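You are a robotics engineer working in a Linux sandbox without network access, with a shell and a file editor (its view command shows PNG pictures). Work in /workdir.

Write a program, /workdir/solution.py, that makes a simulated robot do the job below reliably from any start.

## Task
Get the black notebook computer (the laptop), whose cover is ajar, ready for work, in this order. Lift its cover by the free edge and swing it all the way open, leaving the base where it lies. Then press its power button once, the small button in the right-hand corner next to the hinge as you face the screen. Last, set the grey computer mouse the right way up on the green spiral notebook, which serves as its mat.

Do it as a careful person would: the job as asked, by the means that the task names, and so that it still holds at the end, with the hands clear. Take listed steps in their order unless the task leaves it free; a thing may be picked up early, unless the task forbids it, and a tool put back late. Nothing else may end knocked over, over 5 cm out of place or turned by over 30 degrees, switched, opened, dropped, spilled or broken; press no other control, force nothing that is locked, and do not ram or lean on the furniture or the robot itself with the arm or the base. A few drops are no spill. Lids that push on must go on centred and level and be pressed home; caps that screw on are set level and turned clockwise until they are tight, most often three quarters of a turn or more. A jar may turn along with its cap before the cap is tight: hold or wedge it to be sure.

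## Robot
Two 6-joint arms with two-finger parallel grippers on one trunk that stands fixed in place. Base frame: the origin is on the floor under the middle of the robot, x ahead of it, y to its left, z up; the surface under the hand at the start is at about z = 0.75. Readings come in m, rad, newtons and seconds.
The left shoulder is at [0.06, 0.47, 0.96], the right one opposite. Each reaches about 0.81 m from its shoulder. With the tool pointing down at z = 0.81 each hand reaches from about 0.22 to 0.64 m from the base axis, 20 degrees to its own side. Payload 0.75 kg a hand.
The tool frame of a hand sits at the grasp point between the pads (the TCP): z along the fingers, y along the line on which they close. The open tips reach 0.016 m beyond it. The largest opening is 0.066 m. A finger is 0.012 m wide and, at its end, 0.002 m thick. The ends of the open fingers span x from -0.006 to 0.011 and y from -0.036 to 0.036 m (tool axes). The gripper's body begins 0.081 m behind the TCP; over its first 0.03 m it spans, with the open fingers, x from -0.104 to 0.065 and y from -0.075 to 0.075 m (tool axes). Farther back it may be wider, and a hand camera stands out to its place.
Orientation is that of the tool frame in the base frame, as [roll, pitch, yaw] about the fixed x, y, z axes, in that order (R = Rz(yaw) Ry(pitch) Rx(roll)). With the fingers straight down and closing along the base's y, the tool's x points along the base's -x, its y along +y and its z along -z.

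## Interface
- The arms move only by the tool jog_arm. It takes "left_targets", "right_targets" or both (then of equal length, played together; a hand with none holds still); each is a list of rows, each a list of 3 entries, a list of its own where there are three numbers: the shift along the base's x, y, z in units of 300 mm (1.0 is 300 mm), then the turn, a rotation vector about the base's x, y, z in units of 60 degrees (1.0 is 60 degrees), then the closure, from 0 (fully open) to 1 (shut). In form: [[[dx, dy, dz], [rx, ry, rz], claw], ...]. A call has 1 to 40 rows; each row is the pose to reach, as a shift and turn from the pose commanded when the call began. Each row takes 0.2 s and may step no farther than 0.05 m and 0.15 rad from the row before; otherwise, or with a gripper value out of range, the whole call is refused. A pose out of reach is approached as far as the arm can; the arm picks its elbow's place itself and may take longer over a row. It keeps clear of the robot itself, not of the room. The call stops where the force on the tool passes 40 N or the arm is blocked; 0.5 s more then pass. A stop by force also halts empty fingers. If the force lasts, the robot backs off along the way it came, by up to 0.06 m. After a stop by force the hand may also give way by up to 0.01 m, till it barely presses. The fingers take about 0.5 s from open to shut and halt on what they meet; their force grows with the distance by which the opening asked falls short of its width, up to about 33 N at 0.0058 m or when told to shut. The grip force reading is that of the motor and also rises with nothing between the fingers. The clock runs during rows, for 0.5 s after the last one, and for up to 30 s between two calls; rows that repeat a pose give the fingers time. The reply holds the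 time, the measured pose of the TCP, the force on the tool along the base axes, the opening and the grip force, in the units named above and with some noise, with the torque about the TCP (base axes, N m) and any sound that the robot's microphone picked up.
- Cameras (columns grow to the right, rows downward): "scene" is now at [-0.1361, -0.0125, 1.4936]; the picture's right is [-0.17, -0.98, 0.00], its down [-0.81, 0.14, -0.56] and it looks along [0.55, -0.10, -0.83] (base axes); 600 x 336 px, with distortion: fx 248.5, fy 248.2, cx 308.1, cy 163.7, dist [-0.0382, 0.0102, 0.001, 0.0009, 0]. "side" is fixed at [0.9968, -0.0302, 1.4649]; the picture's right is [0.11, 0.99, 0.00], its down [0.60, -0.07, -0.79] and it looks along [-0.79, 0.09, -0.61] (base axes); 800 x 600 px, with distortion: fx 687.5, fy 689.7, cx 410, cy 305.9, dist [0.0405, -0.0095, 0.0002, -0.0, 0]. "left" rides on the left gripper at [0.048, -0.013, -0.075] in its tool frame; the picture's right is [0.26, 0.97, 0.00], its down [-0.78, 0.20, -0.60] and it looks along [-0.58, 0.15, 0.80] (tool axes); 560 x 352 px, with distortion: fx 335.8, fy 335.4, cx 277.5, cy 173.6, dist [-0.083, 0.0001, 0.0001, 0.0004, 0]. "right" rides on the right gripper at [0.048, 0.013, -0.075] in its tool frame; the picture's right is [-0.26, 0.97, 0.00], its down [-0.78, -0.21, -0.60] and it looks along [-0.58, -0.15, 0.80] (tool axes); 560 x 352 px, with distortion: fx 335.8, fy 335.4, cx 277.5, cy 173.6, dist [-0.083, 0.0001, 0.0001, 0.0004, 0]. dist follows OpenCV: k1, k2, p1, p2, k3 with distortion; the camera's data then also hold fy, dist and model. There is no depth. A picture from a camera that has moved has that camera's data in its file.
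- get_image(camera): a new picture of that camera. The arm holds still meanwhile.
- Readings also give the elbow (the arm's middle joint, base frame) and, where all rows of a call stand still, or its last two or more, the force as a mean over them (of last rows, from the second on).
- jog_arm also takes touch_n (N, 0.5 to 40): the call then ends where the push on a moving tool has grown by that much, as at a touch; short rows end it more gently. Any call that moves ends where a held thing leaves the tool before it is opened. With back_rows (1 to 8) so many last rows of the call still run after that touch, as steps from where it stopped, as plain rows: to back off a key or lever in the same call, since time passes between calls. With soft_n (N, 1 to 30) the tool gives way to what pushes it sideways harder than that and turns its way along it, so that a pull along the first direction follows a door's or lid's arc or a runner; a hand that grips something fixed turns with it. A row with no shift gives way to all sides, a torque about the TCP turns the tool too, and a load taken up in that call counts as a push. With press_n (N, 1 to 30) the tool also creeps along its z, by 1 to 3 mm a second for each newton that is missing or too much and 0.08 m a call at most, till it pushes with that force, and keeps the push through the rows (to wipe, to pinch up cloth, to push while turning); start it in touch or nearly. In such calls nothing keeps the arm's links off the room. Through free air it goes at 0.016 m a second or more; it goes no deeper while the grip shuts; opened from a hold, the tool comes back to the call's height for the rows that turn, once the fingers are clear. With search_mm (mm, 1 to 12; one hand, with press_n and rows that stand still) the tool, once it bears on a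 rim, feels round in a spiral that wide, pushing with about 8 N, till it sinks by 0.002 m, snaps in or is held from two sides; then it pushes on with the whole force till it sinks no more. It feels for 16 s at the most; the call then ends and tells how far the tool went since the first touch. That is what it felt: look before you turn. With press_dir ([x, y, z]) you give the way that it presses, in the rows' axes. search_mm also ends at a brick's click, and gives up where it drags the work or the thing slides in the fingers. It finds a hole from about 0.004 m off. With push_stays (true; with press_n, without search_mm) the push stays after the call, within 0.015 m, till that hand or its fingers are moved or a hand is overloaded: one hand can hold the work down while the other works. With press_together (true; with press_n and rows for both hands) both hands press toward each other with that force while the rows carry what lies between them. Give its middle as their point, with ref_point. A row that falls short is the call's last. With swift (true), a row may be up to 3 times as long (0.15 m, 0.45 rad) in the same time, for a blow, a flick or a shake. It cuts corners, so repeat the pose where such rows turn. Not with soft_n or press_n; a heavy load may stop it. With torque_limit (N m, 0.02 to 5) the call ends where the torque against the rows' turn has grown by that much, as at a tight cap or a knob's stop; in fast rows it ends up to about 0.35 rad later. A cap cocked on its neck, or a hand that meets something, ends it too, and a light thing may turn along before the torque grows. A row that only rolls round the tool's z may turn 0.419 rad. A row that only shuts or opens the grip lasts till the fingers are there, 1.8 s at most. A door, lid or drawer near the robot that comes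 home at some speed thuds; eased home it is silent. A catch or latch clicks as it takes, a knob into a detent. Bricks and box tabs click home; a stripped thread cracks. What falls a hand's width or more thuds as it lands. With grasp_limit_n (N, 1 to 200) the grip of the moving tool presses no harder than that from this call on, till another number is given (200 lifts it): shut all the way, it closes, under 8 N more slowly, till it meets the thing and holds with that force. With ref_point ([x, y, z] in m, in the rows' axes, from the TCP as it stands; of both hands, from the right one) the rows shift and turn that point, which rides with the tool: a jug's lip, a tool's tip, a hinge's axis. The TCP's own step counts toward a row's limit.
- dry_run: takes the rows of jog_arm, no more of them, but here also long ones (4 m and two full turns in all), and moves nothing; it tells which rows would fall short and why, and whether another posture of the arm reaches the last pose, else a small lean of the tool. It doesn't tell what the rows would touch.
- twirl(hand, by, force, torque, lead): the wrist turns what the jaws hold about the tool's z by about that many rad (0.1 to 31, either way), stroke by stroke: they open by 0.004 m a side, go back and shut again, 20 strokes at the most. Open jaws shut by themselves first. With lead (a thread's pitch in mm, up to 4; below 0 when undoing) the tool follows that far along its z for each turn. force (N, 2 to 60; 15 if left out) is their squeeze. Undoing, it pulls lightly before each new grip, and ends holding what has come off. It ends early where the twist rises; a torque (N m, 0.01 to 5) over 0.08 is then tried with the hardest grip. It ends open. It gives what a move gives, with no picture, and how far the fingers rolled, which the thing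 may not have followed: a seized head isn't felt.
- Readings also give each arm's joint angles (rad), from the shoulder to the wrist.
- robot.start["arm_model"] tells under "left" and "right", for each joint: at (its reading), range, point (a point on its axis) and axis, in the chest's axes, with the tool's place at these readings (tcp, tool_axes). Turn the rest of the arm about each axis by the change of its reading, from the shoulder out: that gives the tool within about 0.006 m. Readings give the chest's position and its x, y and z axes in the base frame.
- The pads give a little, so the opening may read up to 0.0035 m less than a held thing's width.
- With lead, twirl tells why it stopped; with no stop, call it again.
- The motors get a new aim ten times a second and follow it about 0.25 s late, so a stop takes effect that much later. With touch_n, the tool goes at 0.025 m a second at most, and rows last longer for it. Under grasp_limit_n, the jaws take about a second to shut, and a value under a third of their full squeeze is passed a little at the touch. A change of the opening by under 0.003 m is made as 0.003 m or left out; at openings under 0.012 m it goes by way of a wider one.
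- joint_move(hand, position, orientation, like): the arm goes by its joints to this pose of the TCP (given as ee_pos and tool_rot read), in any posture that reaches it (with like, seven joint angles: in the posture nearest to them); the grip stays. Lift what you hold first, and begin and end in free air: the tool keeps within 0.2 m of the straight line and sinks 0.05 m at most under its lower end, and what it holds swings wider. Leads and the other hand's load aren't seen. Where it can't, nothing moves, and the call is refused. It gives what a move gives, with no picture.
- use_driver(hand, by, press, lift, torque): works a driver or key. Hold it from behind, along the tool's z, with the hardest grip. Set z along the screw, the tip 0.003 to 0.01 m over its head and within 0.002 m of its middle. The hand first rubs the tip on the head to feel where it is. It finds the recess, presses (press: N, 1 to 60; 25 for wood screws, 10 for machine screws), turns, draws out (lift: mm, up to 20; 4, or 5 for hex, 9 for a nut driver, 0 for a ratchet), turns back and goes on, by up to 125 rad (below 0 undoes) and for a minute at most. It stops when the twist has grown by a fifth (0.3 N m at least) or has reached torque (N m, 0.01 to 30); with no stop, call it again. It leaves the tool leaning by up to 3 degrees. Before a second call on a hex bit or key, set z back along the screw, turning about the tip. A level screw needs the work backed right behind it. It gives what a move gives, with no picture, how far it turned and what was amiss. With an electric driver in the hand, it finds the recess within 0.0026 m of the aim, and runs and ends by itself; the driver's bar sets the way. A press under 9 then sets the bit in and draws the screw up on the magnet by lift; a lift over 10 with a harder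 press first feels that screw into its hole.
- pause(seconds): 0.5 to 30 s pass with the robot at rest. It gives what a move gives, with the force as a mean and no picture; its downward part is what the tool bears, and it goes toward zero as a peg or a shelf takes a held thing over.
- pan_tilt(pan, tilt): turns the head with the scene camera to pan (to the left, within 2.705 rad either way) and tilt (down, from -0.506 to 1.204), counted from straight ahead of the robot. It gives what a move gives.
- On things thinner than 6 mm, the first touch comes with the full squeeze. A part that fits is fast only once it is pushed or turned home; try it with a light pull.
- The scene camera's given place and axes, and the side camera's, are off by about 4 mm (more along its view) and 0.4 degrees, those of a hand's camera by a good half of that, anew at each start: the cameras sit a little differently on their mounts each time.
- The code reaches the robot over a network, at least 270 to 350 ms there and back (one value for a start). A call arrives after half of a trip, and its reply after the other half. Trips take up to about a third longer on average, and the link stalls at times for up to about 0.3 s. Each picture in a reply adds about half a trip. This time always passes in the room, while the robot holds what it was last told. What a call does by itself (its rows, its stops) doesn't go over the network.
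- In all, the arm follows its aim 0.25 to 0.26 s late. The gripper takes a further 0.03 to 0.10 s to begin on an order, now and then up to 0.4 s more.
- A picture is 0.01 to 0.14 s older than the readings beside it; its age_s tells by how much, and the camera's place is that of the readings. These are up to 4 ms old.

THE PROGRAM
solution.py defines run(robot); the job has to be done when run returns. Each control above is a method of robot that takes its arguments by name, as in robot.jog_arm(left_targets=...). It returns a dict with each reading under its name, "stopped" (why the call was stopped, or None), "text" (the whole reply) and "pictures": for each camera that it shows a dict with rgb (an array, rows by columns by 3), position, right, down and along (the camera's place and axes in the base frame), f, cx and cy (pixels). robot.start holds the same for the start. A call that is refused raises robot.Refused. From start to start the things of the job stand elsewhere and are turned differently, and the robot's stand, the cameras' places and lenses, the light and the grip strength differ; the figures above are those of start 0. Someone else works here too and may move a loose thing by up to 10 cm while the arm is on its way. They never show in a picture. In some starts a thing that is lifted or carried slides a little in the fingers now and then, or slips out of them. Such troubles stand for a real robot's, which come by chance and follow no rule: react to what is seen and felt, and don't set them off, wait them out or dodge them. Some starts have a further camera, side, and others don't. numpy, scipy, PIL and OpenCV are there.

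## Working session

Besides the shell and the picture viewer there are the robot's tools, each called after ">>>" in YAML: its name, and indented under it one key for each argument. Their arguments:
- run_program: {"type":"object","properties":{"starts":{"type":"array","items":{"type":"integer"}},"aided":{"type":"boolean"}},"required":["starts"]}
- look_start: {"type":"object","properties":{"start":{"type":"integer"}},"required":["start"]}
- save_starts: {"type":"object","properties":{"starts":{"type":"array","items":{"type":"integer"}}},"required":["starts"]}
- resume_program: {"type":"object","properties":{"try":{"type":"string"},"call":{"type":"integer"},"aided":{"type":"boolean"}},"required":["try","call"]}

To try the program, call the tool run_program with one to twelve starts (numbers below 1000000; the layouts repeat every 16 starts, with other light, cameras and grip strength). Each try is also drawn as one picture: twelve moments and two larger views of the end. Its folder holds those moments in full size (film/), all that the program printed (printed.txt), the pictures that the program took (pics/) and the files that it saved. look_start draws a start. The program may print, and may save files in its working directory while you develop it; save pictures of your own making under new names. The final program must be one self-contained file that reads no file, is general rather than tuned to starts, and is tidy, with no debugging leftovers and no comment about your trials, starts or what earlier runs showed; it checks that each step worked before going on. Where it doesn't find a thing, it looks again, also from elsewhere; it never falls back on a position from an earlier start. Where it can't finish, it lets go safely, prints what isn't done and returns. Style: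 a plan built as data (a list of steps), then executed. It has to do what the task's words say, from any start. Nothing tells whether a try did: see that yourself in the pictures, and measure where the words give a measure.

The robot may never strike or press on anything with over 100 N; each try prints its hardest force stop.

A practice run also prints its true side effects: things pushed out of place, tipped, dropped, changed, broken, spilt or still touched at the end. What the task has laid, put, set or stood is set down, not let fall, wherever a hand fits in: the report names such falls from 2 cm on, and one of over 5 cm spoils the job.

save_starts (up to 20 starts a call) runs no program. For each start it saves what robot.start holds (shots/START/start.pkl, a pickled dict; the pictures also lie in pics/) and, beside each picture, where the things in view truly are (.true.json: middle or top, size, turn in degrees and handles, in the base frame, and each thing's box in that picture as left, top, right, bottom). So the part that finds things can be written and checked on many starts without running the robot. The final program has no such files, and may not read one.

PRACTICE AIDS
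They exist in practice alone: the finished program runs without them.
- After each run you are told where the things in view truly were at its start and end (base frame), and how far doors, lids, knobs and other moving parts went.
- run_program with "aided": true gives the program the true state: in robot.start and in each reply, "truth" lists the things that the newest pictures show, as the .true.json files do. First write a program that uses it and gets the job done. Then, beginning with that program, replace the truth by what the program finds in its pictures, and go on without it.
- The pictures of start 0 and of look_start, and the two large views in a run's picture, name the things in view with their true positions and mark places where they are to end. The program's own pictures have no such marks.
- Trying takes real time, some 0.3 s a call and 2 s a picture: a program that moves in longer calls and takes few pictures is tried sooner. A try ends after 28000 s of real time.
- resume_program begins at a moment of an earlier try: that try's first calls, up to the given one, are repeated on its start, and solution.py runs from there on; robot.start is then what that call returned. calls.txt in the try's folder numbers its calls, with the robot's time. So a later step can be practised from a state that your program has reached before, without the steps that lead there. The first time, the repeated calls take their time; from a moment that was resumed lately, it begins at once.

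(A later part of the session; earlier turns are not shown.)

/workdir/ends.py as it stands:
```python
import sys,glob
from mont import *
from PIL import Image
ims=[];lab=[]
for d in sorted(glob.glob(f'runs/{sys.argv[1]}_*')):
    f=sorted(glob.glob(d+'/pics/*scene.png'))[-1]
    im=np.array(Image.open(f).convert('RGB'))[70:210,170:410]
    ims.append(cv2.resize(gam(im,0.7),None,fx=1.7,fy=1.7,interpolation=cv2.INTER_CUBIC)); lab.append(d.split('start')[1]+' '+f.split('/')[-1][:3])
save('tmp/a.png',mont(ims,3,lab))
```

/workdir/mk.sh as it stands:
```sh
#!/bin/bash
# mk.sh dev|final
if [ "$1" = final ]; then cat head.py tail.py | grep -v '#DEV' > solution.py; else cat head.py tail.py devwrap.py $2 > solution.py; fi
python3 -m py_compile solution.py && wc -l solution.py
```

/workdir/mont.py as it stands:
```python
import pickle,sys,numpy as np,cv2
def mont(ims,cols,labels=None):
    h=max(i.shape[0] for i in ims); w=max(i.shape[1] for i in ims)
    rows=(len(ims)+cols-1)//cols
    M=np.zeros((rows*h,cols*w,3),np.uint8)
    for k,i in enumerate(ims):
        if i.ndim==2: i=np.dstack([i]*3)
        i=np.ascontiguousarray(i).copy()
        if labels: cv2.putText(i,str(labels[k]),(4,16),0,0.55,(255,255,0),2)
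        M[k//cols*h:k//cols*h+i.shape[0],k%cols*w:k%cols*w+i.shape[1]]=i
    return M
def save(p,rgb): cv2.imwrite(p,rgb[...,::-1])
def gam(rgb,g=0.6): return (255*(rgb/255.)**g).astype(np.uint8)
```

```bash
cd /workdir && awk '/===== lift/{f=1} f' runs/051_start1019/out.txt | grep -v felt | sed -n 1,100p | grep -v " enter\| reach\|withdraw" | cut -c1-175 | head -60; python3 t35.py 051 push_to_s "ang F dx"
```

```text
   #33 ===== lift the cover by its free edge 0
   #34 laptop [497.6 -79.9 0.1 20] 0.282 ERR [3.6 0.1 0.1 0]
39 r bear_down [317 -247 795] e [8 1 4] 1 lag [-2 2 1] F [5 -3 4] w 16 | lid 20.0 [0 0 0] -0.0
40 r bear_down [314 -245 789] e [-3 1 -0] 1 lag [2 1 1] F [-3 -1 8] w 16 | lid 19.9 [0 0 0] -0.0
41 r bear_down [311 -246 784] e [3 1 1] 1 lag [-1 -0 0] F [5 2 4] w 16 | lid 19.9 [0 0 0] -0.0
42 r bear_down [310 -246 781] e [1 1 3] 0 lag [-2 -1 -3] F [-2 0 14] w 15 | lid 19.9 [0 0 0] -0.0
43 r bear_down [310 -246 781] e [0 0 5] 1 lag [-2 -1 -9] F [-8 -4 26] w 15 | lid 19.9 [0 0 0] -0.0
   #44 laptop [497.5 -79.9 0.1 20.4] 0.255 ERR [3.5 0.1 0.1 0.5]
49 l lift_cove [312 -96 874] e [2 7 -27] 3 lag [-3 -6 27] F [-4 10 -4] w 66 | lid 19.8 [0 0 0] -0.0 R [310 -246 781] [-8 -4 26]
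50 l lift_cove [303 -96 870] e [11 7 -37] 3 lag [-11 -7 37] F [-2 4 -1] w 13 | lid 23.6 [1 -1 0] -0.6 R [310 -246 781] [0 -0 4] stopped in row 4 (left hand): the held thing le
51 l lift_cove [302 -95 868] e [-1 1 -12] 1 lag [1 -1 12] F [0 -1 -6] w 66 | lid 23.6 [1 -1 0] -0.6 R [310 -246 781] [0 0 2]
   #51 PRINT Trying to lift the cover by its free edge: stopped in row 4 (left hand): the held thing left the tool; the commanded pose is now the measured one.
   #64 laptop [499 -80.7 -0.4 23.7] 0.277 ERR [4 0.3 0.2 0.2]
   #64 ===== lift the cover by its free edge 1
   #65 laptop [499 -80.7 -0.4 23.6] 0.28 ERR [4 0.3 0.2 0.1]
70 r bear_down [315 -245 795] e [6 1 1] 1 lag [-2 1 1] F [5 -0 4] w 16 | lid 23.5 [1 -1 0] -0.6
71 r bear_down [309 -246 789] e [0 1 -0] 0 lag [-2 0 1] F [6 -1 4] w 16 | lid 23.5 [1 -1 0] -0.6
72 r bear_down [306 -247 783] e [-3 -0 -0] 1 lag [1 1 1] F [-2 -1 6] w 16 | lid 23.5 [1 -1 0] -0.6
73 r bear_down [308 -245 781] e [-1 1 4] 1 lag [2 -1 -4] F [-7 -3 18] w 15 | lid 23.5 [1 -1 0] -0.6
74 r bear_down [309 -245 781] e [1 0 4] 1 lag [1 -1 -8] F [-10 -3 26] w 15 | lid 23.5 [1 -1 0] -0.6
   #75 laptop [499.2 -81.9 -0.6 23] 0.247 ERR [4.2 -0.9 -0.1 -0.5]
80 l lift_cove [312 -96 879] e [-5 6 -36] 3 lag [5 -6 36] F [-1 1 -10] w 66 | lid 23.4 [1 -1 0] -0.6 R [309 -245 781] [-11 -3 25]
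81 l lift_cove [296 -98 879] e [1 4 -31] 1 lag [-1 -4 31] F [5 -20 -9] w 14 | lid 24.8 [1 -1 0] -0.6 R [309 -245 781] [-8 -2 24]
82 l lift_cove [319 -97 892] e [-3 6 -35] 1 lag [3 -5 35] F [-1 2 -8] w 66 | lid 24.7 [1 -1 0] -0.6 R [309 -245 781] [-9 -1 24]
83 l lift_cove [303 -99 890] e [1 3 -34] 1 lag [-1 -4 34] F [6 -21 -9] w 15 | lid 27.8 [1 -1 0] -0.6 R [309 -244 781] [-9 -3 24]
84 l lift_cove [324 -96 901] e [-4 6 -37] 1 lag [4 -6 37] F [-1 0 -9] w 66 | lid 27.8 [1 -1 0] -0.6 R [309 -244 781] [-9 -2 24]
85 l lift_cove [309 -99 899] e [1 3 -34] 1 lag [-0 -4 35] F [6 -19 -9] w 14 | lid 30.5 [1 -1 0] -0.6 R [309 -244 781] [-9 -3 24]
86 l lift_cove [331 -97 910] e [-3 5 -37] 1 lag [3 -5 37] F [-1 -1 -9] w 66 | lid 30.5 [1 -1 0] -0.6 R [309 -244 781] [-9 -3 24]
87 l lift_cove [317 -99 907] e [1 4 -36] 0 lag [-1 -4 37] F [6 -21 -10] w 14 | lid 33.4 [1 -1 0] -0.6 R [309 -244 781] [-9 -3 23]
88 l lift_cove [337 -98 922] e [-3 5 -35] 0 lag [3 -4 35] F [-2 1 -8] w 66 | lid 33.3 [1 -1 0] -0.6 R [309 -244 781] [-9 -3 23]
89 l lift_cove [324 -99 918] e [0 3 -35] 0 lag [-0 -3 35] F [6 -22 -8] w 15 | lid 37.1 [1 -1 0] -0.6 R [309 -244 781] [-9 -3 23]
90 l lift_cove [345 -98 932] e [-3 4 -36] 1 lag [3 -4 36] F [-1 0 -8] w 66 | lid 37.1 [1 -1 0] -0.6 R [309 -244 781] [-9 -2 24]
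91 l lift_cove [332 -99 924] e [0 3 -38] 0 lag [0 -3 38] F [6 -22 -8] w 15 | lid 39.4 [2 -1 0] -0.6 R [309 -244 781] [-8 -2 23]
92 l lift_cove [350 -98 939] e [-3 4 -35] 0 lag [3 -4 35] F [-1 2 -7] w 66 | lid 39.4 [2 -1 0] -0.6 R [309 -244 781] [-8 -2 24]
93 l lift_cove [339 -100 930] e [-0 2 -39] 0 lag [0 -2 39] F [6 -23 -9] w 14 | lid 41.8 [2 -1 0] -0.6 R [310 -244 781] [-8 -1 23]
94 l lift_cove [357 -99 946] e [-3 4 -35] 0 lag [3 -3 35] F [-1 2 -7] w 66 | lid 41.8 [2 -1 0] -0.6 R [310 -244 781] [-8 -1 22]
95 l lift_cove [345 -99 938] e [-2 3 -38] 1 lag [1 -3 37] F [1 -0 -8] w 14 | lid 44.8 [4 -2 0] -0.6 R [310 -244 781] [-7 -3 23]
96 l lift_cove [364 -99 953] e [-3 3 -34] 0 lag [3 -3 34] F [-0 3 -6] w 66 | lid 44.8 [4 -2 0] -0.6 R [310 -244 781] [-6 -2 22]
97 l lift_cove [352 -101 944] e [-3 2 -38] 0 lag [3 -2 38] F [-0 -0 -8] w 14 | lid 47.1 [5 -2 0] -1.1 R [311 -244 781] [-6 -1 23]
98 l lift_cove [371 -100 961] e [-4 3 -32] 1 lag [3 -3 32] F [-2 1 -5] w 66 | lid 47.1 [5 -2 0] -1.1 R [311 -244 781] [-6 -3 22]
99 l lift_cove [358 -101 954] e [-5 1 -35] 0 lag [5 -1 34] F [-4 9 -8] w 14 | lid 49.4 [7 -4 0] -1.1 R [312 -244 781] [-6 -1 21]
100 l lift_cove [360 -99 945] e [2 2 -19] 2 lag [-1 -2 19] F [4 -13 2] w 66 | lid 49.4 [7 -4 0] -1.1 R [312 -244 781] [-6 -2 21]
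   #112 laptop [505.7 -83.1 -1.2 48.7] 0.344 ERR [4.7 0.9 -0.1 -0.6]
   #113 laptop [505.7 -83.1 -1.2 48.7] 0.362 ERR [4.7 0.9 -0.1 -0.6]
   #113 ===== swing the cover all the way open 0
   #114 laptop [505.7 -83.1 -1.2 48.7] 0.361 ERR [4.7 0.9 -0.1 -0.6]
120 r bear_down [298 -8 796] e [0 0 -1] 0 lag [1 0 2] F [-0 -0 2] w 0 | lid 49.3 [7 -4 0] -1.1
121 r bear_down [299 -11 789] e [1 -2 -1] 1 lag [-0 2 3] F [1 -0 5] w 0 | lid 49.3 [7 -4 0] -1.1
122 r bear_down [298 -9 782] e [-0 -1 -1] 0 lag [0 3 4] F [-2 -3 5] w 0 | lid 49.3 [7 -4 0] -1.1
123 r bear_down [299 -7 782] e [1 1 6] 1 lag [-1 2 -1] F [-3 -5 11] w 0 | lid 49.3 [7 -4 0] -1.1
124 r bear_down [300 -6 782] e [1 1 4] 0 lag [-1 1 -5] F [-4 -7 16] w 0 | lid 49.3 [7 -4 0] -1.1
125 r bear_down [300 -5 782] e [0 1 2] 0 lag [-2 -0 -8] F [-4 -8 19] w 0 | lid 49.3 [7 -4 0] -1.1
126 r swing_cov [300 -4 782] e [14 1 9] 2 lag [-16 -2 -17] F [10 -1 25] w 0 | lid 49.3 [7 -4 0] -1.1
051_start1008
  ang  50  51  56  65  73  81  88  96 101 102 104 105 105 105
  F    15  32  28  29  31  28  28  26  27  26  27  30  33  18
  dx    4   8   8   9   9   9   9   9   9   9   9  10  14  14
051_start1013
  ang  51  53  59  67  75  82  90  98 100 102 104 105 105 105
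  F    15  34  30  31  31  27  27  26  26  25  24  32  33  21
  dx    3   6   7   7   7   7   7   7   7   7   7   8  12  12
051_start1019
  ang  49  49  55  63  72  81  89  98 103 105 105 105 105 105
  F    15  32  29  28  30  29  27  25  25  27  24  32  32  19
  dx    7   9  10  10  10  10  10  10  10  10  13  16  18  18
051_start115
  ang  48  49  54  63  71  79  87  95 101 103 104 105 105 105
  F    14  33  25  31  28  28  26  27  26  24  24  30  31  21
  dx    4   7   8   8   8   8   8   8   8   8   8  10  12  13
051_start125
  ang  50  51  56  63  69  78  86  95  98  99 101 102 104 105 105
  F    14  33  29  23  23  24  27  23  25  23  19  24  24  27  18
  dx    1   3   4   4   5   5   5   5   5   5   5   5   5   5   5
051_start2004
  ang  47  48  54  61  69  78  86  95 102 103 104 105 105 105
  F    16  36  27  34  29  29  29  26  26  26  27  32  34  23
  dx    8  10  11  11  11  11  12  12  12  12  12  12  14  14
```

```bash
cd /workdir && cp head.py head_v8.py && cp tail.py tail_v8.py && ./mk.sh final && awk 'length>120' solution.py; grep -n "note(\|moved(\|truth\|open(" solution.py; cp solution.py solution_final_v8.py; python3 -m pyflakes solution.py 2>&1 | head
```

```text
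1017 solution.py
812:def cover_is_open(rig):
python3.13: No module named pyflakes
```

>>> run_program:
  starts: [1024,1025,1026,1027,1028,1029,1030,1031]

```text
start 1024: the program ran to its end; ended at 382 s after 235 calls; force stops 0; side effects: none; picture: runs/052_start1024/film.png
truly, at the start (base frame, m): laptop lid middle [0.382, -0.03, 0.813], turned to 20.0 degrees (shut 0.0, open 105.0); computer mouse middle [0.28, 0.32, 0.769], turned 12.0 degrees; notebook middle [0.445, 0.27, 0.756], turned -90.0 degrees; laptop middle [0.375, -0.03, 0.76], turned 90.0 degrees
truly, at the end (base frame, m): laptop lid middle [0.532, -0.033, 0.887], turned to 105.0 degrees (shut 0.0, open 105.0); laptop power button middle [0.479, -0.191, 0.766], slid to -0.0 (shut 0.0, open 0.002); computer mouse middle [0.448, 0.26, 0.782], turned 12.0 degrees; notebook middle [0.445, 0.27, 0.756], turned -90.0 degrees; Right key middle [0.526, 0.48, 0.772], slid to -0.0 (shut 0.0, open 0.004); number pad 0 key middle [0.525, 0.447, 0.772], slid to -0.0 (shut 0.0, open 0.004); Down key middle [0.526, 0.498, 0.772], slid to -0.0 (shut 0.0, open 0.004); Left key middle [0.527, 0.517, 0.772], slid to -0.0 (shut 0.0, open 0.004); number pad dot key middle [0.524, 0.419, 0.772], slid to -0.0 (shut 0.0, open 0.004); right Ctrl key middle [0.528, 0.543, 0.772], slid to -0.0 (shut 0.0, open 0.004); number pad Enter key middle [0.533, 0.4, 0.772], slid to -0.0 (shut 0.0, open 0.004); Menu key middle [0.528, 0.566, 0.772], slid to -0.0 (shut 0.0, open 0.004); Fn key middle [0.529, 0.589, 0.772], slid to -0.0 (shut 0.0, open 0.004); right Shift key middle [0.547, 0.556, 0.772], slid to -0.0 (shut 0.0, open 0.004); right Alt key middle [0.529, 0.613, 0.772], slid to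 -0.0 (shut 0.0, open 0.004); Enter key middle [0.565, 0.551, 0.772], slid to -0.0 (shut 0.0, open 0.004)
truly, parts that move: laptop lid turns from 0 (shut) to 105 (open) degrees: 20 at the start, 19.8 to 105 on the way, 105 at the end; Right key slides from 0 (shut) to 4 (open) mm: -0 at the start, -0 to -0 on the way, -0 at the end; number pad 0 key slides from 0 (shut) to 4 (open) mm: -0 at the start, -0 to -0 on the way, -0 at the end; number pad dot key slides from 0 (shut) to 4 (open) mm: -0 at the start, -0 to -0 on the way, -0 at the end; Left key slides from 0 (shut) to 4 (open) mm: -0 at the start, -0 to -0 on the way, -0 at the end; right Ctrl key slides from 0 (shut) to 4 (open) mm: -0 at the start, -0 to -0 on the way, -0 at the end; number pad Enter key slides from 0 (shut) to 4 (open) mm: -0 at the start, -0 to -0 on the way, -0 at the end; Menu key slides from 0 (shut) to 4 (open) mm: -0 at the start, -0 to -0 on the way, -0 at the end
All steps are done.

start 1025: the program ran to its end; ended at 374 s after 231 calls; force stops 0; side effects: none; picture: runs/052_start1025/film.png
truly, at the start (base frame, m): laptop lid middle [0.382, -0.13, 0.813], turned to 19.9 degrees (shut 0.0, open 105.0); computer mouse middle [0.293, 0.272, 0.769], turned 3.0 degrees; notebook middle [0.445, 0.17, 0.756], turned -90.0 degrees; laptop middle [0.375, -0.13, 0.76], turned 90.0 degrees
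truly, at the end (base frame, m): laptop lid middle [0.525, -0.127, 0.887], turned to 105.0 degrees (shut 0.0, open 105.0); computer mouse middle [0.444, 0.167, 0.782], turned 3.0 degrees; notebook middle [0.445, 0.17, 0.756], turned -90.0 degrees; Menu key middle [0.528, 0.466, 0.772], slid to -0.0 (shut 0.0, open 0.004); right Ctrl key middle [0.527, 0.443, 0.772], slid to -0.0 (shut 0.0, open 0.004); Fn key middle [0.529, 0.49, 0.772], slid to -0.0 (shut 0.0, open 0.004); Left key middle [0.527, 0.417, 0.772], slid to -0.0 (shut 0.0, open 0.004); right Alt key middle [0.529, 0.513, 0.772], slid to -0.0 (shut 0.0, open 0.004); Down key middle [0.526, 0.398, 0.772], slid to -0.0 (shut 0.0, open 0.004); Right key middle [0.526, 0.38, 0.772], slid to -0.0 (shut 0.0, open 0.004); right Shift key middle [0.546, 0.456, 0.772], slid to -0.0 (shut 0.0, open 0.004); number pad 0 key middle [0.525, 0.347, 0.772], slid to -0.0 (shut 0.0, open 0.004); Space key middle [0.531, 0.583, 0.772], slid to -0.0 (shut 0.0, open 0.004); Enter key middle [0.565, 0.451, 0.772], slid to -0.0 (shut 0.0, open 0.004); number pad 1 key middle [0.544, 0.356, 0.772], slid to -0.0 (shut 0.0, open 0.004); number pad dot key middle [0.524, 0.319, 0.772], slid to -0.0 (shut 0.0, open 0.004)
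truly, parts that move: laptop lid turns from 0 (shut) to 105 (open) degrees: 19.9 at the start, 19.7 to 105 on the way, 105 at the end; Menu key slides from 0 (shut) to 4 (open) mm: -0 at the start, -0 to -0 on the way, -0 at the end; right Ctrl key slides from 0 (shut) to 4 (open) mm: -0 at the start, -0 to -0 on the way, -0 at the end; Fn key slides from 0 (shut) to 4 (open) mm: -0 at the start, -0 to -0 on the way, -0 at the end; Left key slides from 0 (shut) to 4 (open) mm: -0 at the start, -0 to -0 on the way, -0 at the end; right Alt key slides from 0 (shut) to 4 (open) mm: -0 at the start, -0 to -0 on the way, -0 at the end; Down key slides from 0 (shut) to 4 (open) mm: -0 at the start, -0 to -0 on the way, -0 at the end; Right key slides from 0 (shut) to 4 (open) mm: -0 at the start, -0 to -0 on the way, -0 at the end
All steps are done.

start 1026: the program ran to its end; ended at 357 s after 217 calls; force stops 0; side effects: none; picture: runs/052_start1026/film.png
truly, at the start (base frame, m): laptop lid middle [0.382, -0.03, 0.813], turned to 19.8 degrees (shut 0.0, open 105.0); computer mouse middle [0.282, 0.36, 0.769], turned 9.0 degrees; notebook middle [0.445, 0.27, 0.756], turned -90.0 degrees; laptop middle [0.375, -0.03, 0.76], turned 90.0 degrees
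truly, at the end (base frame, m): laptop lid middle [0.524, -0.029, 0.887], turned to 105.0 degrees (shut 0.0, open 105.0); laptop power button middle [0.472, -0.188, 0.766], slid to -0.0 (shut 0.0, open 0.002); computer mouse middle [0.45, 0.261, 0.782], turned 10.0 degrees; notebook middle [0.445, 0.27, 0.756], turned -90.0 degrees; Right key middle [0.526, 0.48, 0.772], slid to -0.0 (shut 0.0, open 0.004); number pad 0 key middle [0.525, 0.447, 0.772], slid to -0.0 (shut 0.0, open 0.004); Down key middle [0.526, 0.498, 0.772], slid to -0.0 (shut 0.0, open 0.004); number pad dot key middle [0.524, 0.419, 0.772], slid to -0.0 (shut 0.0, open 0.004); Left key middle [0.527, 0.517, 0.772], slid to -0.0 (shut 0.0, open 0.004); right Ctrl key middle [0.527, 0.543, 0.772], slid to -0.0 (shut 0.0, open 0.004); number pad Enter key middle [0.533, 0.4, 0.772], slid to -0.0 (shut 0.0, open 0.004); number pad 1 key middle [0.544, 0.456, 0.772], slid to -0.0 (shut 0.0, open 0.004); number pad 2 key middle [0.543, 0.437, 0.772], slid to -0.0 (shut 0.0, open 0.004); Up key middle [0.545, 0.498, 0.772], slid to -0.0 (shut 0.0, open 0.004); Menu key middle [0.528, 0.566, 0.772], slid to -0.0 (shut 0.0, open 0.004); number pad 3 key middle [0.543, 0.419, 0.772], slid to -0.0 (shut 0.0, open 0.004)
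truly, parts that move: laptop lid turns from 0 (shut) to 105 (open) degrees: 19.8 at the start, 19.6 to 105 on the way, 105 at the end; Right key slides from 0 (shut) to 4 (open) mm: -0 at the start, -0 to -0 on the way, -0 at the end; number pad 0 key slides from 0 (shut) to 4 (open) mm: -0 at the start, -0 to -0 on the way, -0 at the end; Down key slides from 0 (shut) to 4 (open) mm: -0 at the start, -0 to -0 on the way, -0 at the end; number pad dot key slides from 0 (shut) to 4 (open) mm: -0 at the start, -0 to -0 on the way, -0 at the end; Left key slides from 0 (shut) to 4 (open) mm: -0 at the start, -0 to -0 on the way, -0 at the end; right Ctrl key slides from 0 (shut) to 4 (open) mm: -0 at the start, -0 to -0 on the way, -0 at the end; number pad Enter key slides from 0 (shut) to 4 (open) mm: -0 at the start, -0 to -0 on the way, -0 at the end
All steps are done.

start 1027: the program ran to its end; ended at 367 s after 235 calls; force stops 0; side effects: none; picture: runs/052_start1027/film.png
truly, at the start (base frame, m): laptop lid middle [0.382, -0.13, 0.813], turned to 20.0 degrees (shut 0.0, open 105.0); computer mouse middle [0.275, 0.165, 0.769], turned 0.0 degrees; notebook middle [0.445, 0.17, 0.756], turned -90.0 degrees; laptop middle [0.375, -0.13, 0.76], turned 90.0 degrees
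truly, at the end (base frame, m): laptop lid middle [0.528, -0.134, 0.887], turned to 105.0 degrees (shut 0.0, open 105.0); laptop power button middle [0.473, -0.292, 0.766], slid to -0.0 (shut 0.0, open 0.002); computer mouse middle [0.443, 0.167, 0.782], turned 1.0 degrees; notebook middle [0.445, 0.17, 0.756], turned -90.0 degrees; Menu key middle [0.528, 0.466, 0.772], slid to -0.0 (shut 0.0, open 0.004); right Ctrl key middle [0.527, 0.443, 0.772], slid to -0.0 (shut 0.0, open 0.004); Fn key middle [0.529, 0.489, 0.772], slid to -0.0 (shut 0.0, open 0.004); right Alt key middle [0.529, 0.513, 0.772], slid to -0.0 (shut 0.0, open 0.004); Down key middle [0.526, 0.398, 0.772], slid to -0.0 (shut 0.0, open 0.004); Right key middle [0.526, 0.38, 0.772], slid to -0.0 (shut 0.0, open 0.004); right Shift key middle [0.547, 0.456, 0.772], slid to -0.0 (shut 0.0, open 0.004); number pad 0 key middle [0.525, 0.347, 0.772], slid to -0.0 (shut 0.0, open 0.004); Space key middle [0.531, 0.583, 0.772], slid to -0.0 (shut 0.0, open 0.004); Enter key middle [0.565, 0.451, 0.772], slid to -0.0 (shut 0.0, open 0.004); number pad dot key middle [0.524, 0.319, 0.772], slid to -0.0 (shut 0.0, open 0.004); number pad Enter key middle [0.533, 0.3, 0.772], slid to -0.0 (shut 0.0, open 0.004)
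truly, parts that move: laptop lid turns from 0 (shut) to 105 (open) degrees: 20 at the start, 19.8 to 105 on the way, 105 at the end; Menu key slides from 0 (shut) to 4 (open) mm: -0 at the start, -0 to -0 on the way, -0 at the end; right Ctrl key slides from 0 (shut) to 4 (open) mm: -0 at the start, -0 to -0 on the way, -0 at the end; Fn key slides from 0 (shut) to 4 (open) mm: -0 at the start, -0 to -0 on the way, -0 at the end; Left key slides from 0 (shut) to 4 (open) mm: -0 at the start, -0 to -0 on the way, -0 at the end; right Alt key slides from 0 (shut) to 4 (open) mm: -0 at the start, -0 to -0 on the way, -0 at the end; Down key slides from 0 (shut) to 4 (open) mm: -0 at the start, -0 to -0 on the way, -0 at the end; Right key slides from 0 (shut) to 4 (open) mm: -0 at the start, -0 to -0 on the way, -0 at the end
All steps are done.

start 1028: the program ran to its end; ended at 378 s after 236 calls; force stops 0; side effects: none; picture: runs/052_start1028/film.png
truly, at the start (base frame, m): laptop lid middle [0.432, -0.13, 0.813], turned to 20.0 degrees (shut 0.0, open 105.0); computer mouse middle [0.332, 0.226, 0.769], turned 172.0 degrees; notebook middle [0.495, 0.17, 0.756], turned -90.0 degrees; laptop middle [0.425, -0.13, 0.76], turned 90.0 degrees
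truly, at the end (base frame, m): laptop lid middle [0.584, -0.142, 0.887], turned to 105.0 degrees (shut 0.0, open 105.0); computer mouse middle [0.497, 0.163, 0.782], turned 173.0 degrees; notebook middle [0.495, 0.17, 0.756], turned -90.0 degrees; Menu key middle [0.578, 0.466, 0.772], slid to -0.0 (shut 0.0, open 0.004); right Ctrl key middle [0.577, 0.443, 0.772], slid to -0.0 (shut 0.0, open 0.004); Fn key middle [0.579, 0.49, 0.772], slid to -0.0 (shut 0.0, open 0.004); Left key middle [0.577, 0.417, 0.772], slid to -0.0 (shut 0.0, open 0.004); right Alt key middle [0.579, 0.513, 0.772], slid to -0.0 (shut 0.0, open 0.004); Down key middle [0.576, 0.398, 0.772], slid to -0.0 (shut 0.0, open 0.004); Right key middle [0.576, 0.38, 0.772], slid to -0.0 (shut 0.0, open 0.004); right Shift key middle [0.596, 0.456, 0.772], slid to -0.0 (shut 0.0, open 0.004); slash key middle [0.597, 0.491, 0.772], slid to -0.0 (shut 0.0, open 0.004); dot key middle [0.598, 0.51, 0.772], slid to -0.0 (shut 0.0, open 0.004); number pad 0 key middle [0.575, 0.347, 0.772], slid to -0.0 (shut 0.0, open 0.004); Up key middle [0.595, 0.398, 0.772], slid to -0.0 (shut 0.0, open 0.004); Space key middle [0.581, 0.583, 0.772], slid to -0.0 (shut 0.0, open 0.004)
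truly, parts that move: laptop lid turns from 0 (shut) to 105 (open) degrees: 20 at the start, 19.8 to 105 on the way, 105 at the end; Menu key slides from 0 (shut) to 4 (open) mm: -0 at the start, -0 to -0 on the way, -0 at the end; right Ctrl key slides from 0 (shut) to 4 (open) mm: -0 at the start, -0 to -0 on the way, -0 at the end; Fn key slides from 0 (shut) to 4 (open) mm: -0 at the start, -0 to -0 on the way, -0 at the end; Left key slides from 0 (shut) to 4 (open) mm: -0 at the start, -0 to -0 on the way, -0 at the end; right Alt key slides from 0 (shut) to 4 (open) mm: -0 at the start, -0 to -0 on the way, -0 at the end; Down key slides from 0 (shut) to 4 (open) mm: -0 at the start, -0 to -0 on the way, -0 at the end; Right key slides from 0 (shut) to 4 (open) mm: -0 at the start, -0 to -0 on the way, -0 at the end
All steps are done.

start 1029: the program ran to its end; ended at 375 s after 237 calls; force stops 0; side effects: none; picture: runs/052_start1029/film.png
truly, at the start (base frame, m): laptop lid middle [0.382, -0.08, 0.813], turned to 20.0 degrees (shut 0.0, open 105.0); computer mouse middle [0.289, 0.209, 0.769], turned -176.0 degrees; notebook middle [0.445, 0.22, 0.756], turned -90.0 degrees; laptop middle [0.375, -0.08, 0.76], turned 90.0 degrees
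truly, at the end (base frame, m): laptop lid middle [0.521, -0.085, 0.887], turned to 105.0 degrees (shut 0.0, open 105.0); laptop power button middle [0.467, -0.243, 0.766], slid to -0.0 (shut 0.0, open 0.002); computer mouse middle [0.442, 0.217, 0.782], turned -175.0 degrees; notebook middle [0.445, 0.22, 0.756], turned -90.0 degrees; Left key middle [0.527, 0.467, 0.772], slid to -0.0 (shut 0.0, open 0.004); Down key middle [0.526, 0.448, 0.772], slid to -0.0 (shut 0.0, open 0.004); right Ctrl key middle [0.527, 0.493, 0.772], slid to -0.0 (shut 0.0, open 0.004); Right key middle [0.526, 0.43, 0.772], slid to -0.0 (shut 0.0, open 0.004); Menu key middle [0.528, 0.516, 0.772], slid to -0.0 (shut 0.0, open 0.004); number pad 0 key middle [0.525, 0.397, 0.772], slid to -0.0 (shut 0.0, open 0.004); Fn key middle [0.529, 0.54, 0.772], slid to -0.0 (shut 0.0, open 0.004); Up key middle [0.545, 0.448, 0.772], slid to -0.0 (shut 0.0, open 0.004); right Alt key middle [0.529, 0.563, 0.772], slid to -0.0 (shut 0.0, open 0.004); number pad dot key middle [0.524, 0.369, 0.772], slid to -0.0 (shut 0.0, open 0.004); right Shift key middle [0.546, 0.506, 0.772], slid to -0.0 (shut 0.0, open 0.004); number pad 1 key middle [0.544, 0.406, 0.772], slid to -0.0 (shut 0.0, open 0.004)
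truly, parts that move: laptop lid turns from 0 (shut) to 105 (open) degrees: 20 at the start, 19.8 to 105 on the way, 105 at the end; Left key slides from 0 (shut) to 4 (open) mm: -0 at the start, -0 to -0 on the way, -0 at the end; Down key slides from 0 (shut) to 4 (open) mm: -0 at the start, -0 to -0 on the way, -0 at the end; right Ctrl key slides from 0 (shut) to 4 (open) mm: -0 at the start, -0 to -0 on the way, -0 at the end; Right key slides from 0 (shut) to 4 (open) mm: -0 at the start, -0 to -0 on the way, -0 at the end; Menu key slides from 0 (shut) to 4 (open) mm: -0 at the start, -0 to -0 on the way, -0 at the end; number pad 0 key slides from 0 (shut) to 4 (open) mm: -0 at the start, -0 to -0 on the way, -0 at the end; Fn key slides from 0 (shut) to 4 (open) mm: -0 at the start, -0 to -0 on the way, -0 at the end
All steps are done.

start 1030: the program ran to its end; ended at 367 s after 231 calls; force stops 0; side effects: none; picture: runs/052_start1030/film.png
truly, at the start (base frame, m): laptop lid middle [0.382, -0.08, 0.813], turned to 20.0 degrees (shut 0.0, open 105.0); computer mouse middle [0.279, 0.207, 0.769], turned 0.0 degrees; notebook middle [0.445, 0.22, 0.756], turned -90.0 degrees; laptop middle [0.375, -0.08, 0.76], turned 90.0 degrees
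truly, at the end (base frame, m): laptop lid middle [0.521, -0.084, 0.887], turned to 105.0 degrees (shut 0.0, open 105.0); laptop power button middle [0.468, -0.242, 0.766], slid to -0.0 (shut 0.0, open 0.002); computer mouse middle [0.445, 0.217, 0.782], turned 3.0 degrees; notebook middle [0.445, 0.22, 0.756], turned -90.0 degrees; right Ctrl key middle [0.527, 0.493, 0.772], slid to -0.0 (shut 0.0, open 0.004); Menu key middle [0.528, 0.516, 0.772], slid to -0.0 (shut 0.0, open 0.004); number pad 0 key middle [0.525, 0.397, 0.772], slid to -0.0 (shut 0.0, open 0.004); Fn key middle [0.529, 0.539, 0.772], slid to -0.0 (shut 0.0, open 0.004); right Alt key middle [0.529, 0.563, 0.772], slid to -0.0 (shut 0.0, open 0.004); right Shift key middle [0.547, 0.506, 0.772], slid to -0.0 (shut 0.0, open 0.004); number pad Enter key middle [0.533, 0.35, 0.772], slid to -0.0 (shut 0.0, open 0.004); Enter key middle [0.565, 0.501, 0.772], slid to -0.0 (shut 0.0, open 0.004); Space key middle [0.531, 0.633, 0.772], slid to -0.0 (shut 0.0, open 0.004); backslash key middle [0.584, 0.494, 0.772], slid to -0.0 (shut 0.0, open 0.004); number pad plus key middle [0.57, 0.349, 0.772], slid to -0.0 (shut 0.0, open 0.004); backspace key middle [0.602, 0.498, 0.772], slid to -0.0 (shut 0.0, open 0.004)
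truly, parts that move: laptop lid turns from 0 (shut) to 105 (open) degrees: 20 at the start, 19.8 to 105 on the way, 105 at the end; number pad 0 key slides from 0 (shut) to 4 (open) mm: -0 at the start, -0 to -0 on the way, -0 at the end; number pad dot key slides from 0 (shut) to 4 (open) mm: -0 at the start, -0 to -0 on the way, -0 at the end; right Shift key slides from 0 (shut) to 4 (open) mm: -0 at the start, -0 to -0 on the way, -0 at the end; number pad 2 key slides from 0 (shut) to 4 (open) mm: -0 at the start, -0 to -0 on the way, -0 at the end; number pad Enter key slides from 0 (shut) to 4 (open) mm: -0 at the start, -0 to -0 on the way, -0 at the end; number pad 3 key slides from 0 (shut) to 4 (open) mm: -0 at the start, -0 to -0 on the way, -0 at the end; Enter key slides from 0 (shut) to 4 (open) mm: -0 at the start, -0 to -0 on the way, -0 at the end
All steps are done.

start 1031: the program ran to its end; ended at 367 s after 232 calls; force stops 0; side effects: none; picture: runs/052_start1031/film.png
truly, at the start (base frame, m): laptop lid middle [0.382, -0.08, 0.813], turned to 19.9 degrees (shut 0.0, open 105.0); computer mouse middle [0.295, 0.2, 0.769], turned 0.0 degrees; notebook middle [0.506, 0.223, 0.756], turned -95.0 degrees; laptop middle [0.375, -0.08, 0.76], turned 90.0 degrees
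truly, at the end (base frame, m): laptop lid middle [0.522, -0.079, 0.887], turned to 105.0 degrees (shut 0.0, open 105.0); laptop power button middle [0.471, -0.239, 0.766], slid to -0.0 (shut 0.0, open 0.002); computer mouse middle [0.506, 0.219, 0.782], turned 1.0 degrees; notebook middle [0.507, 0.223, 0.756], turned -95.0 degrees; Left key middle [0.527, 0.467, 0.772], slid to -0.0 (shut 0.0, open 0.004); Down key middle [0.526, 0.448, 0.772], slid to -0.0 (shut 0.0, open 0.004); right Ctrl key middle [0.527, 0.493, 0.772], slid to -0.0 (shut 0.0, open 0.004); Right key middle [0.526, 0.43, 0.772], slid to -0.0 (shut 0.0, open 0.004); Menu key middle [0.528, 0.516, 0.772], slid to -0.0 (shut 0.0, open 0.004); number pad 0 key middle [0.525, 0.397, 0.772], slid to -0.0 (shut 0.0, open 0.004); Fn key middle [0.529, 0.539, 0.772], slid to -0.0 (shut 0.0, open 0.004); number pad dot key middle [0.524, 0.369, 0.772], slid to -0.0 (shut 0.0, open 0.004); Up key middle [0.545, 0.448, 0.772], slid to -0.0 (shut 0.0, open 0.004); right Alt key middle [0.529, 0.563, 0.772], slid to -0.0 (shut 0.0, open 0.004); right Shift key middle [0.547, 0.506, 0.772], slid to -0.0 (shut 0.0, open 0.004); number pad 1 key middle [0.544, 0.406, 0.772], slid to -0.0 (shut 0.0, open 0.004)
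truly, parts that move: laptop lid turns from 0 (shut) to 105 (open) degrees: 19.9 at the start, 19.7 to 105 on the way, 105 at the end; Left key slides from 0 (shut) to 4 (open) mm: -0 at the start, -0 to -0 on the way, -0 at the end; Down key slides from 0 (shut) to 4 (open) mm: -0 at the start, -0 to -0 on the way, -0 at the end; right Ctrl key slides from 0 (shut) to 4 (open) mm: -0 at the start, -0 to -0 on the way, -0 at the end; Right key slides from 0 (shut) to 4 (open) mm: -0 at the start, -0 to -0 on the way, -0 at the end; Menu key slides from 0 (shut) to 4 (open) mm: -0 at the start, -0 to -0 on the way, -0 at the end; number pad 0 key slides from 0 (shut) to 4 (open) mm: -0 at the start, -0 to -0 on the way, -0 at the end; Fn key slides from 0 (shut) to 4 (open) mm: -0 at the start, -0 to -0 on the way, -0 at the end
All steps are done.
```

```bash
cd /workdir && python3 ends.py 052
```

```text
(no output)
```

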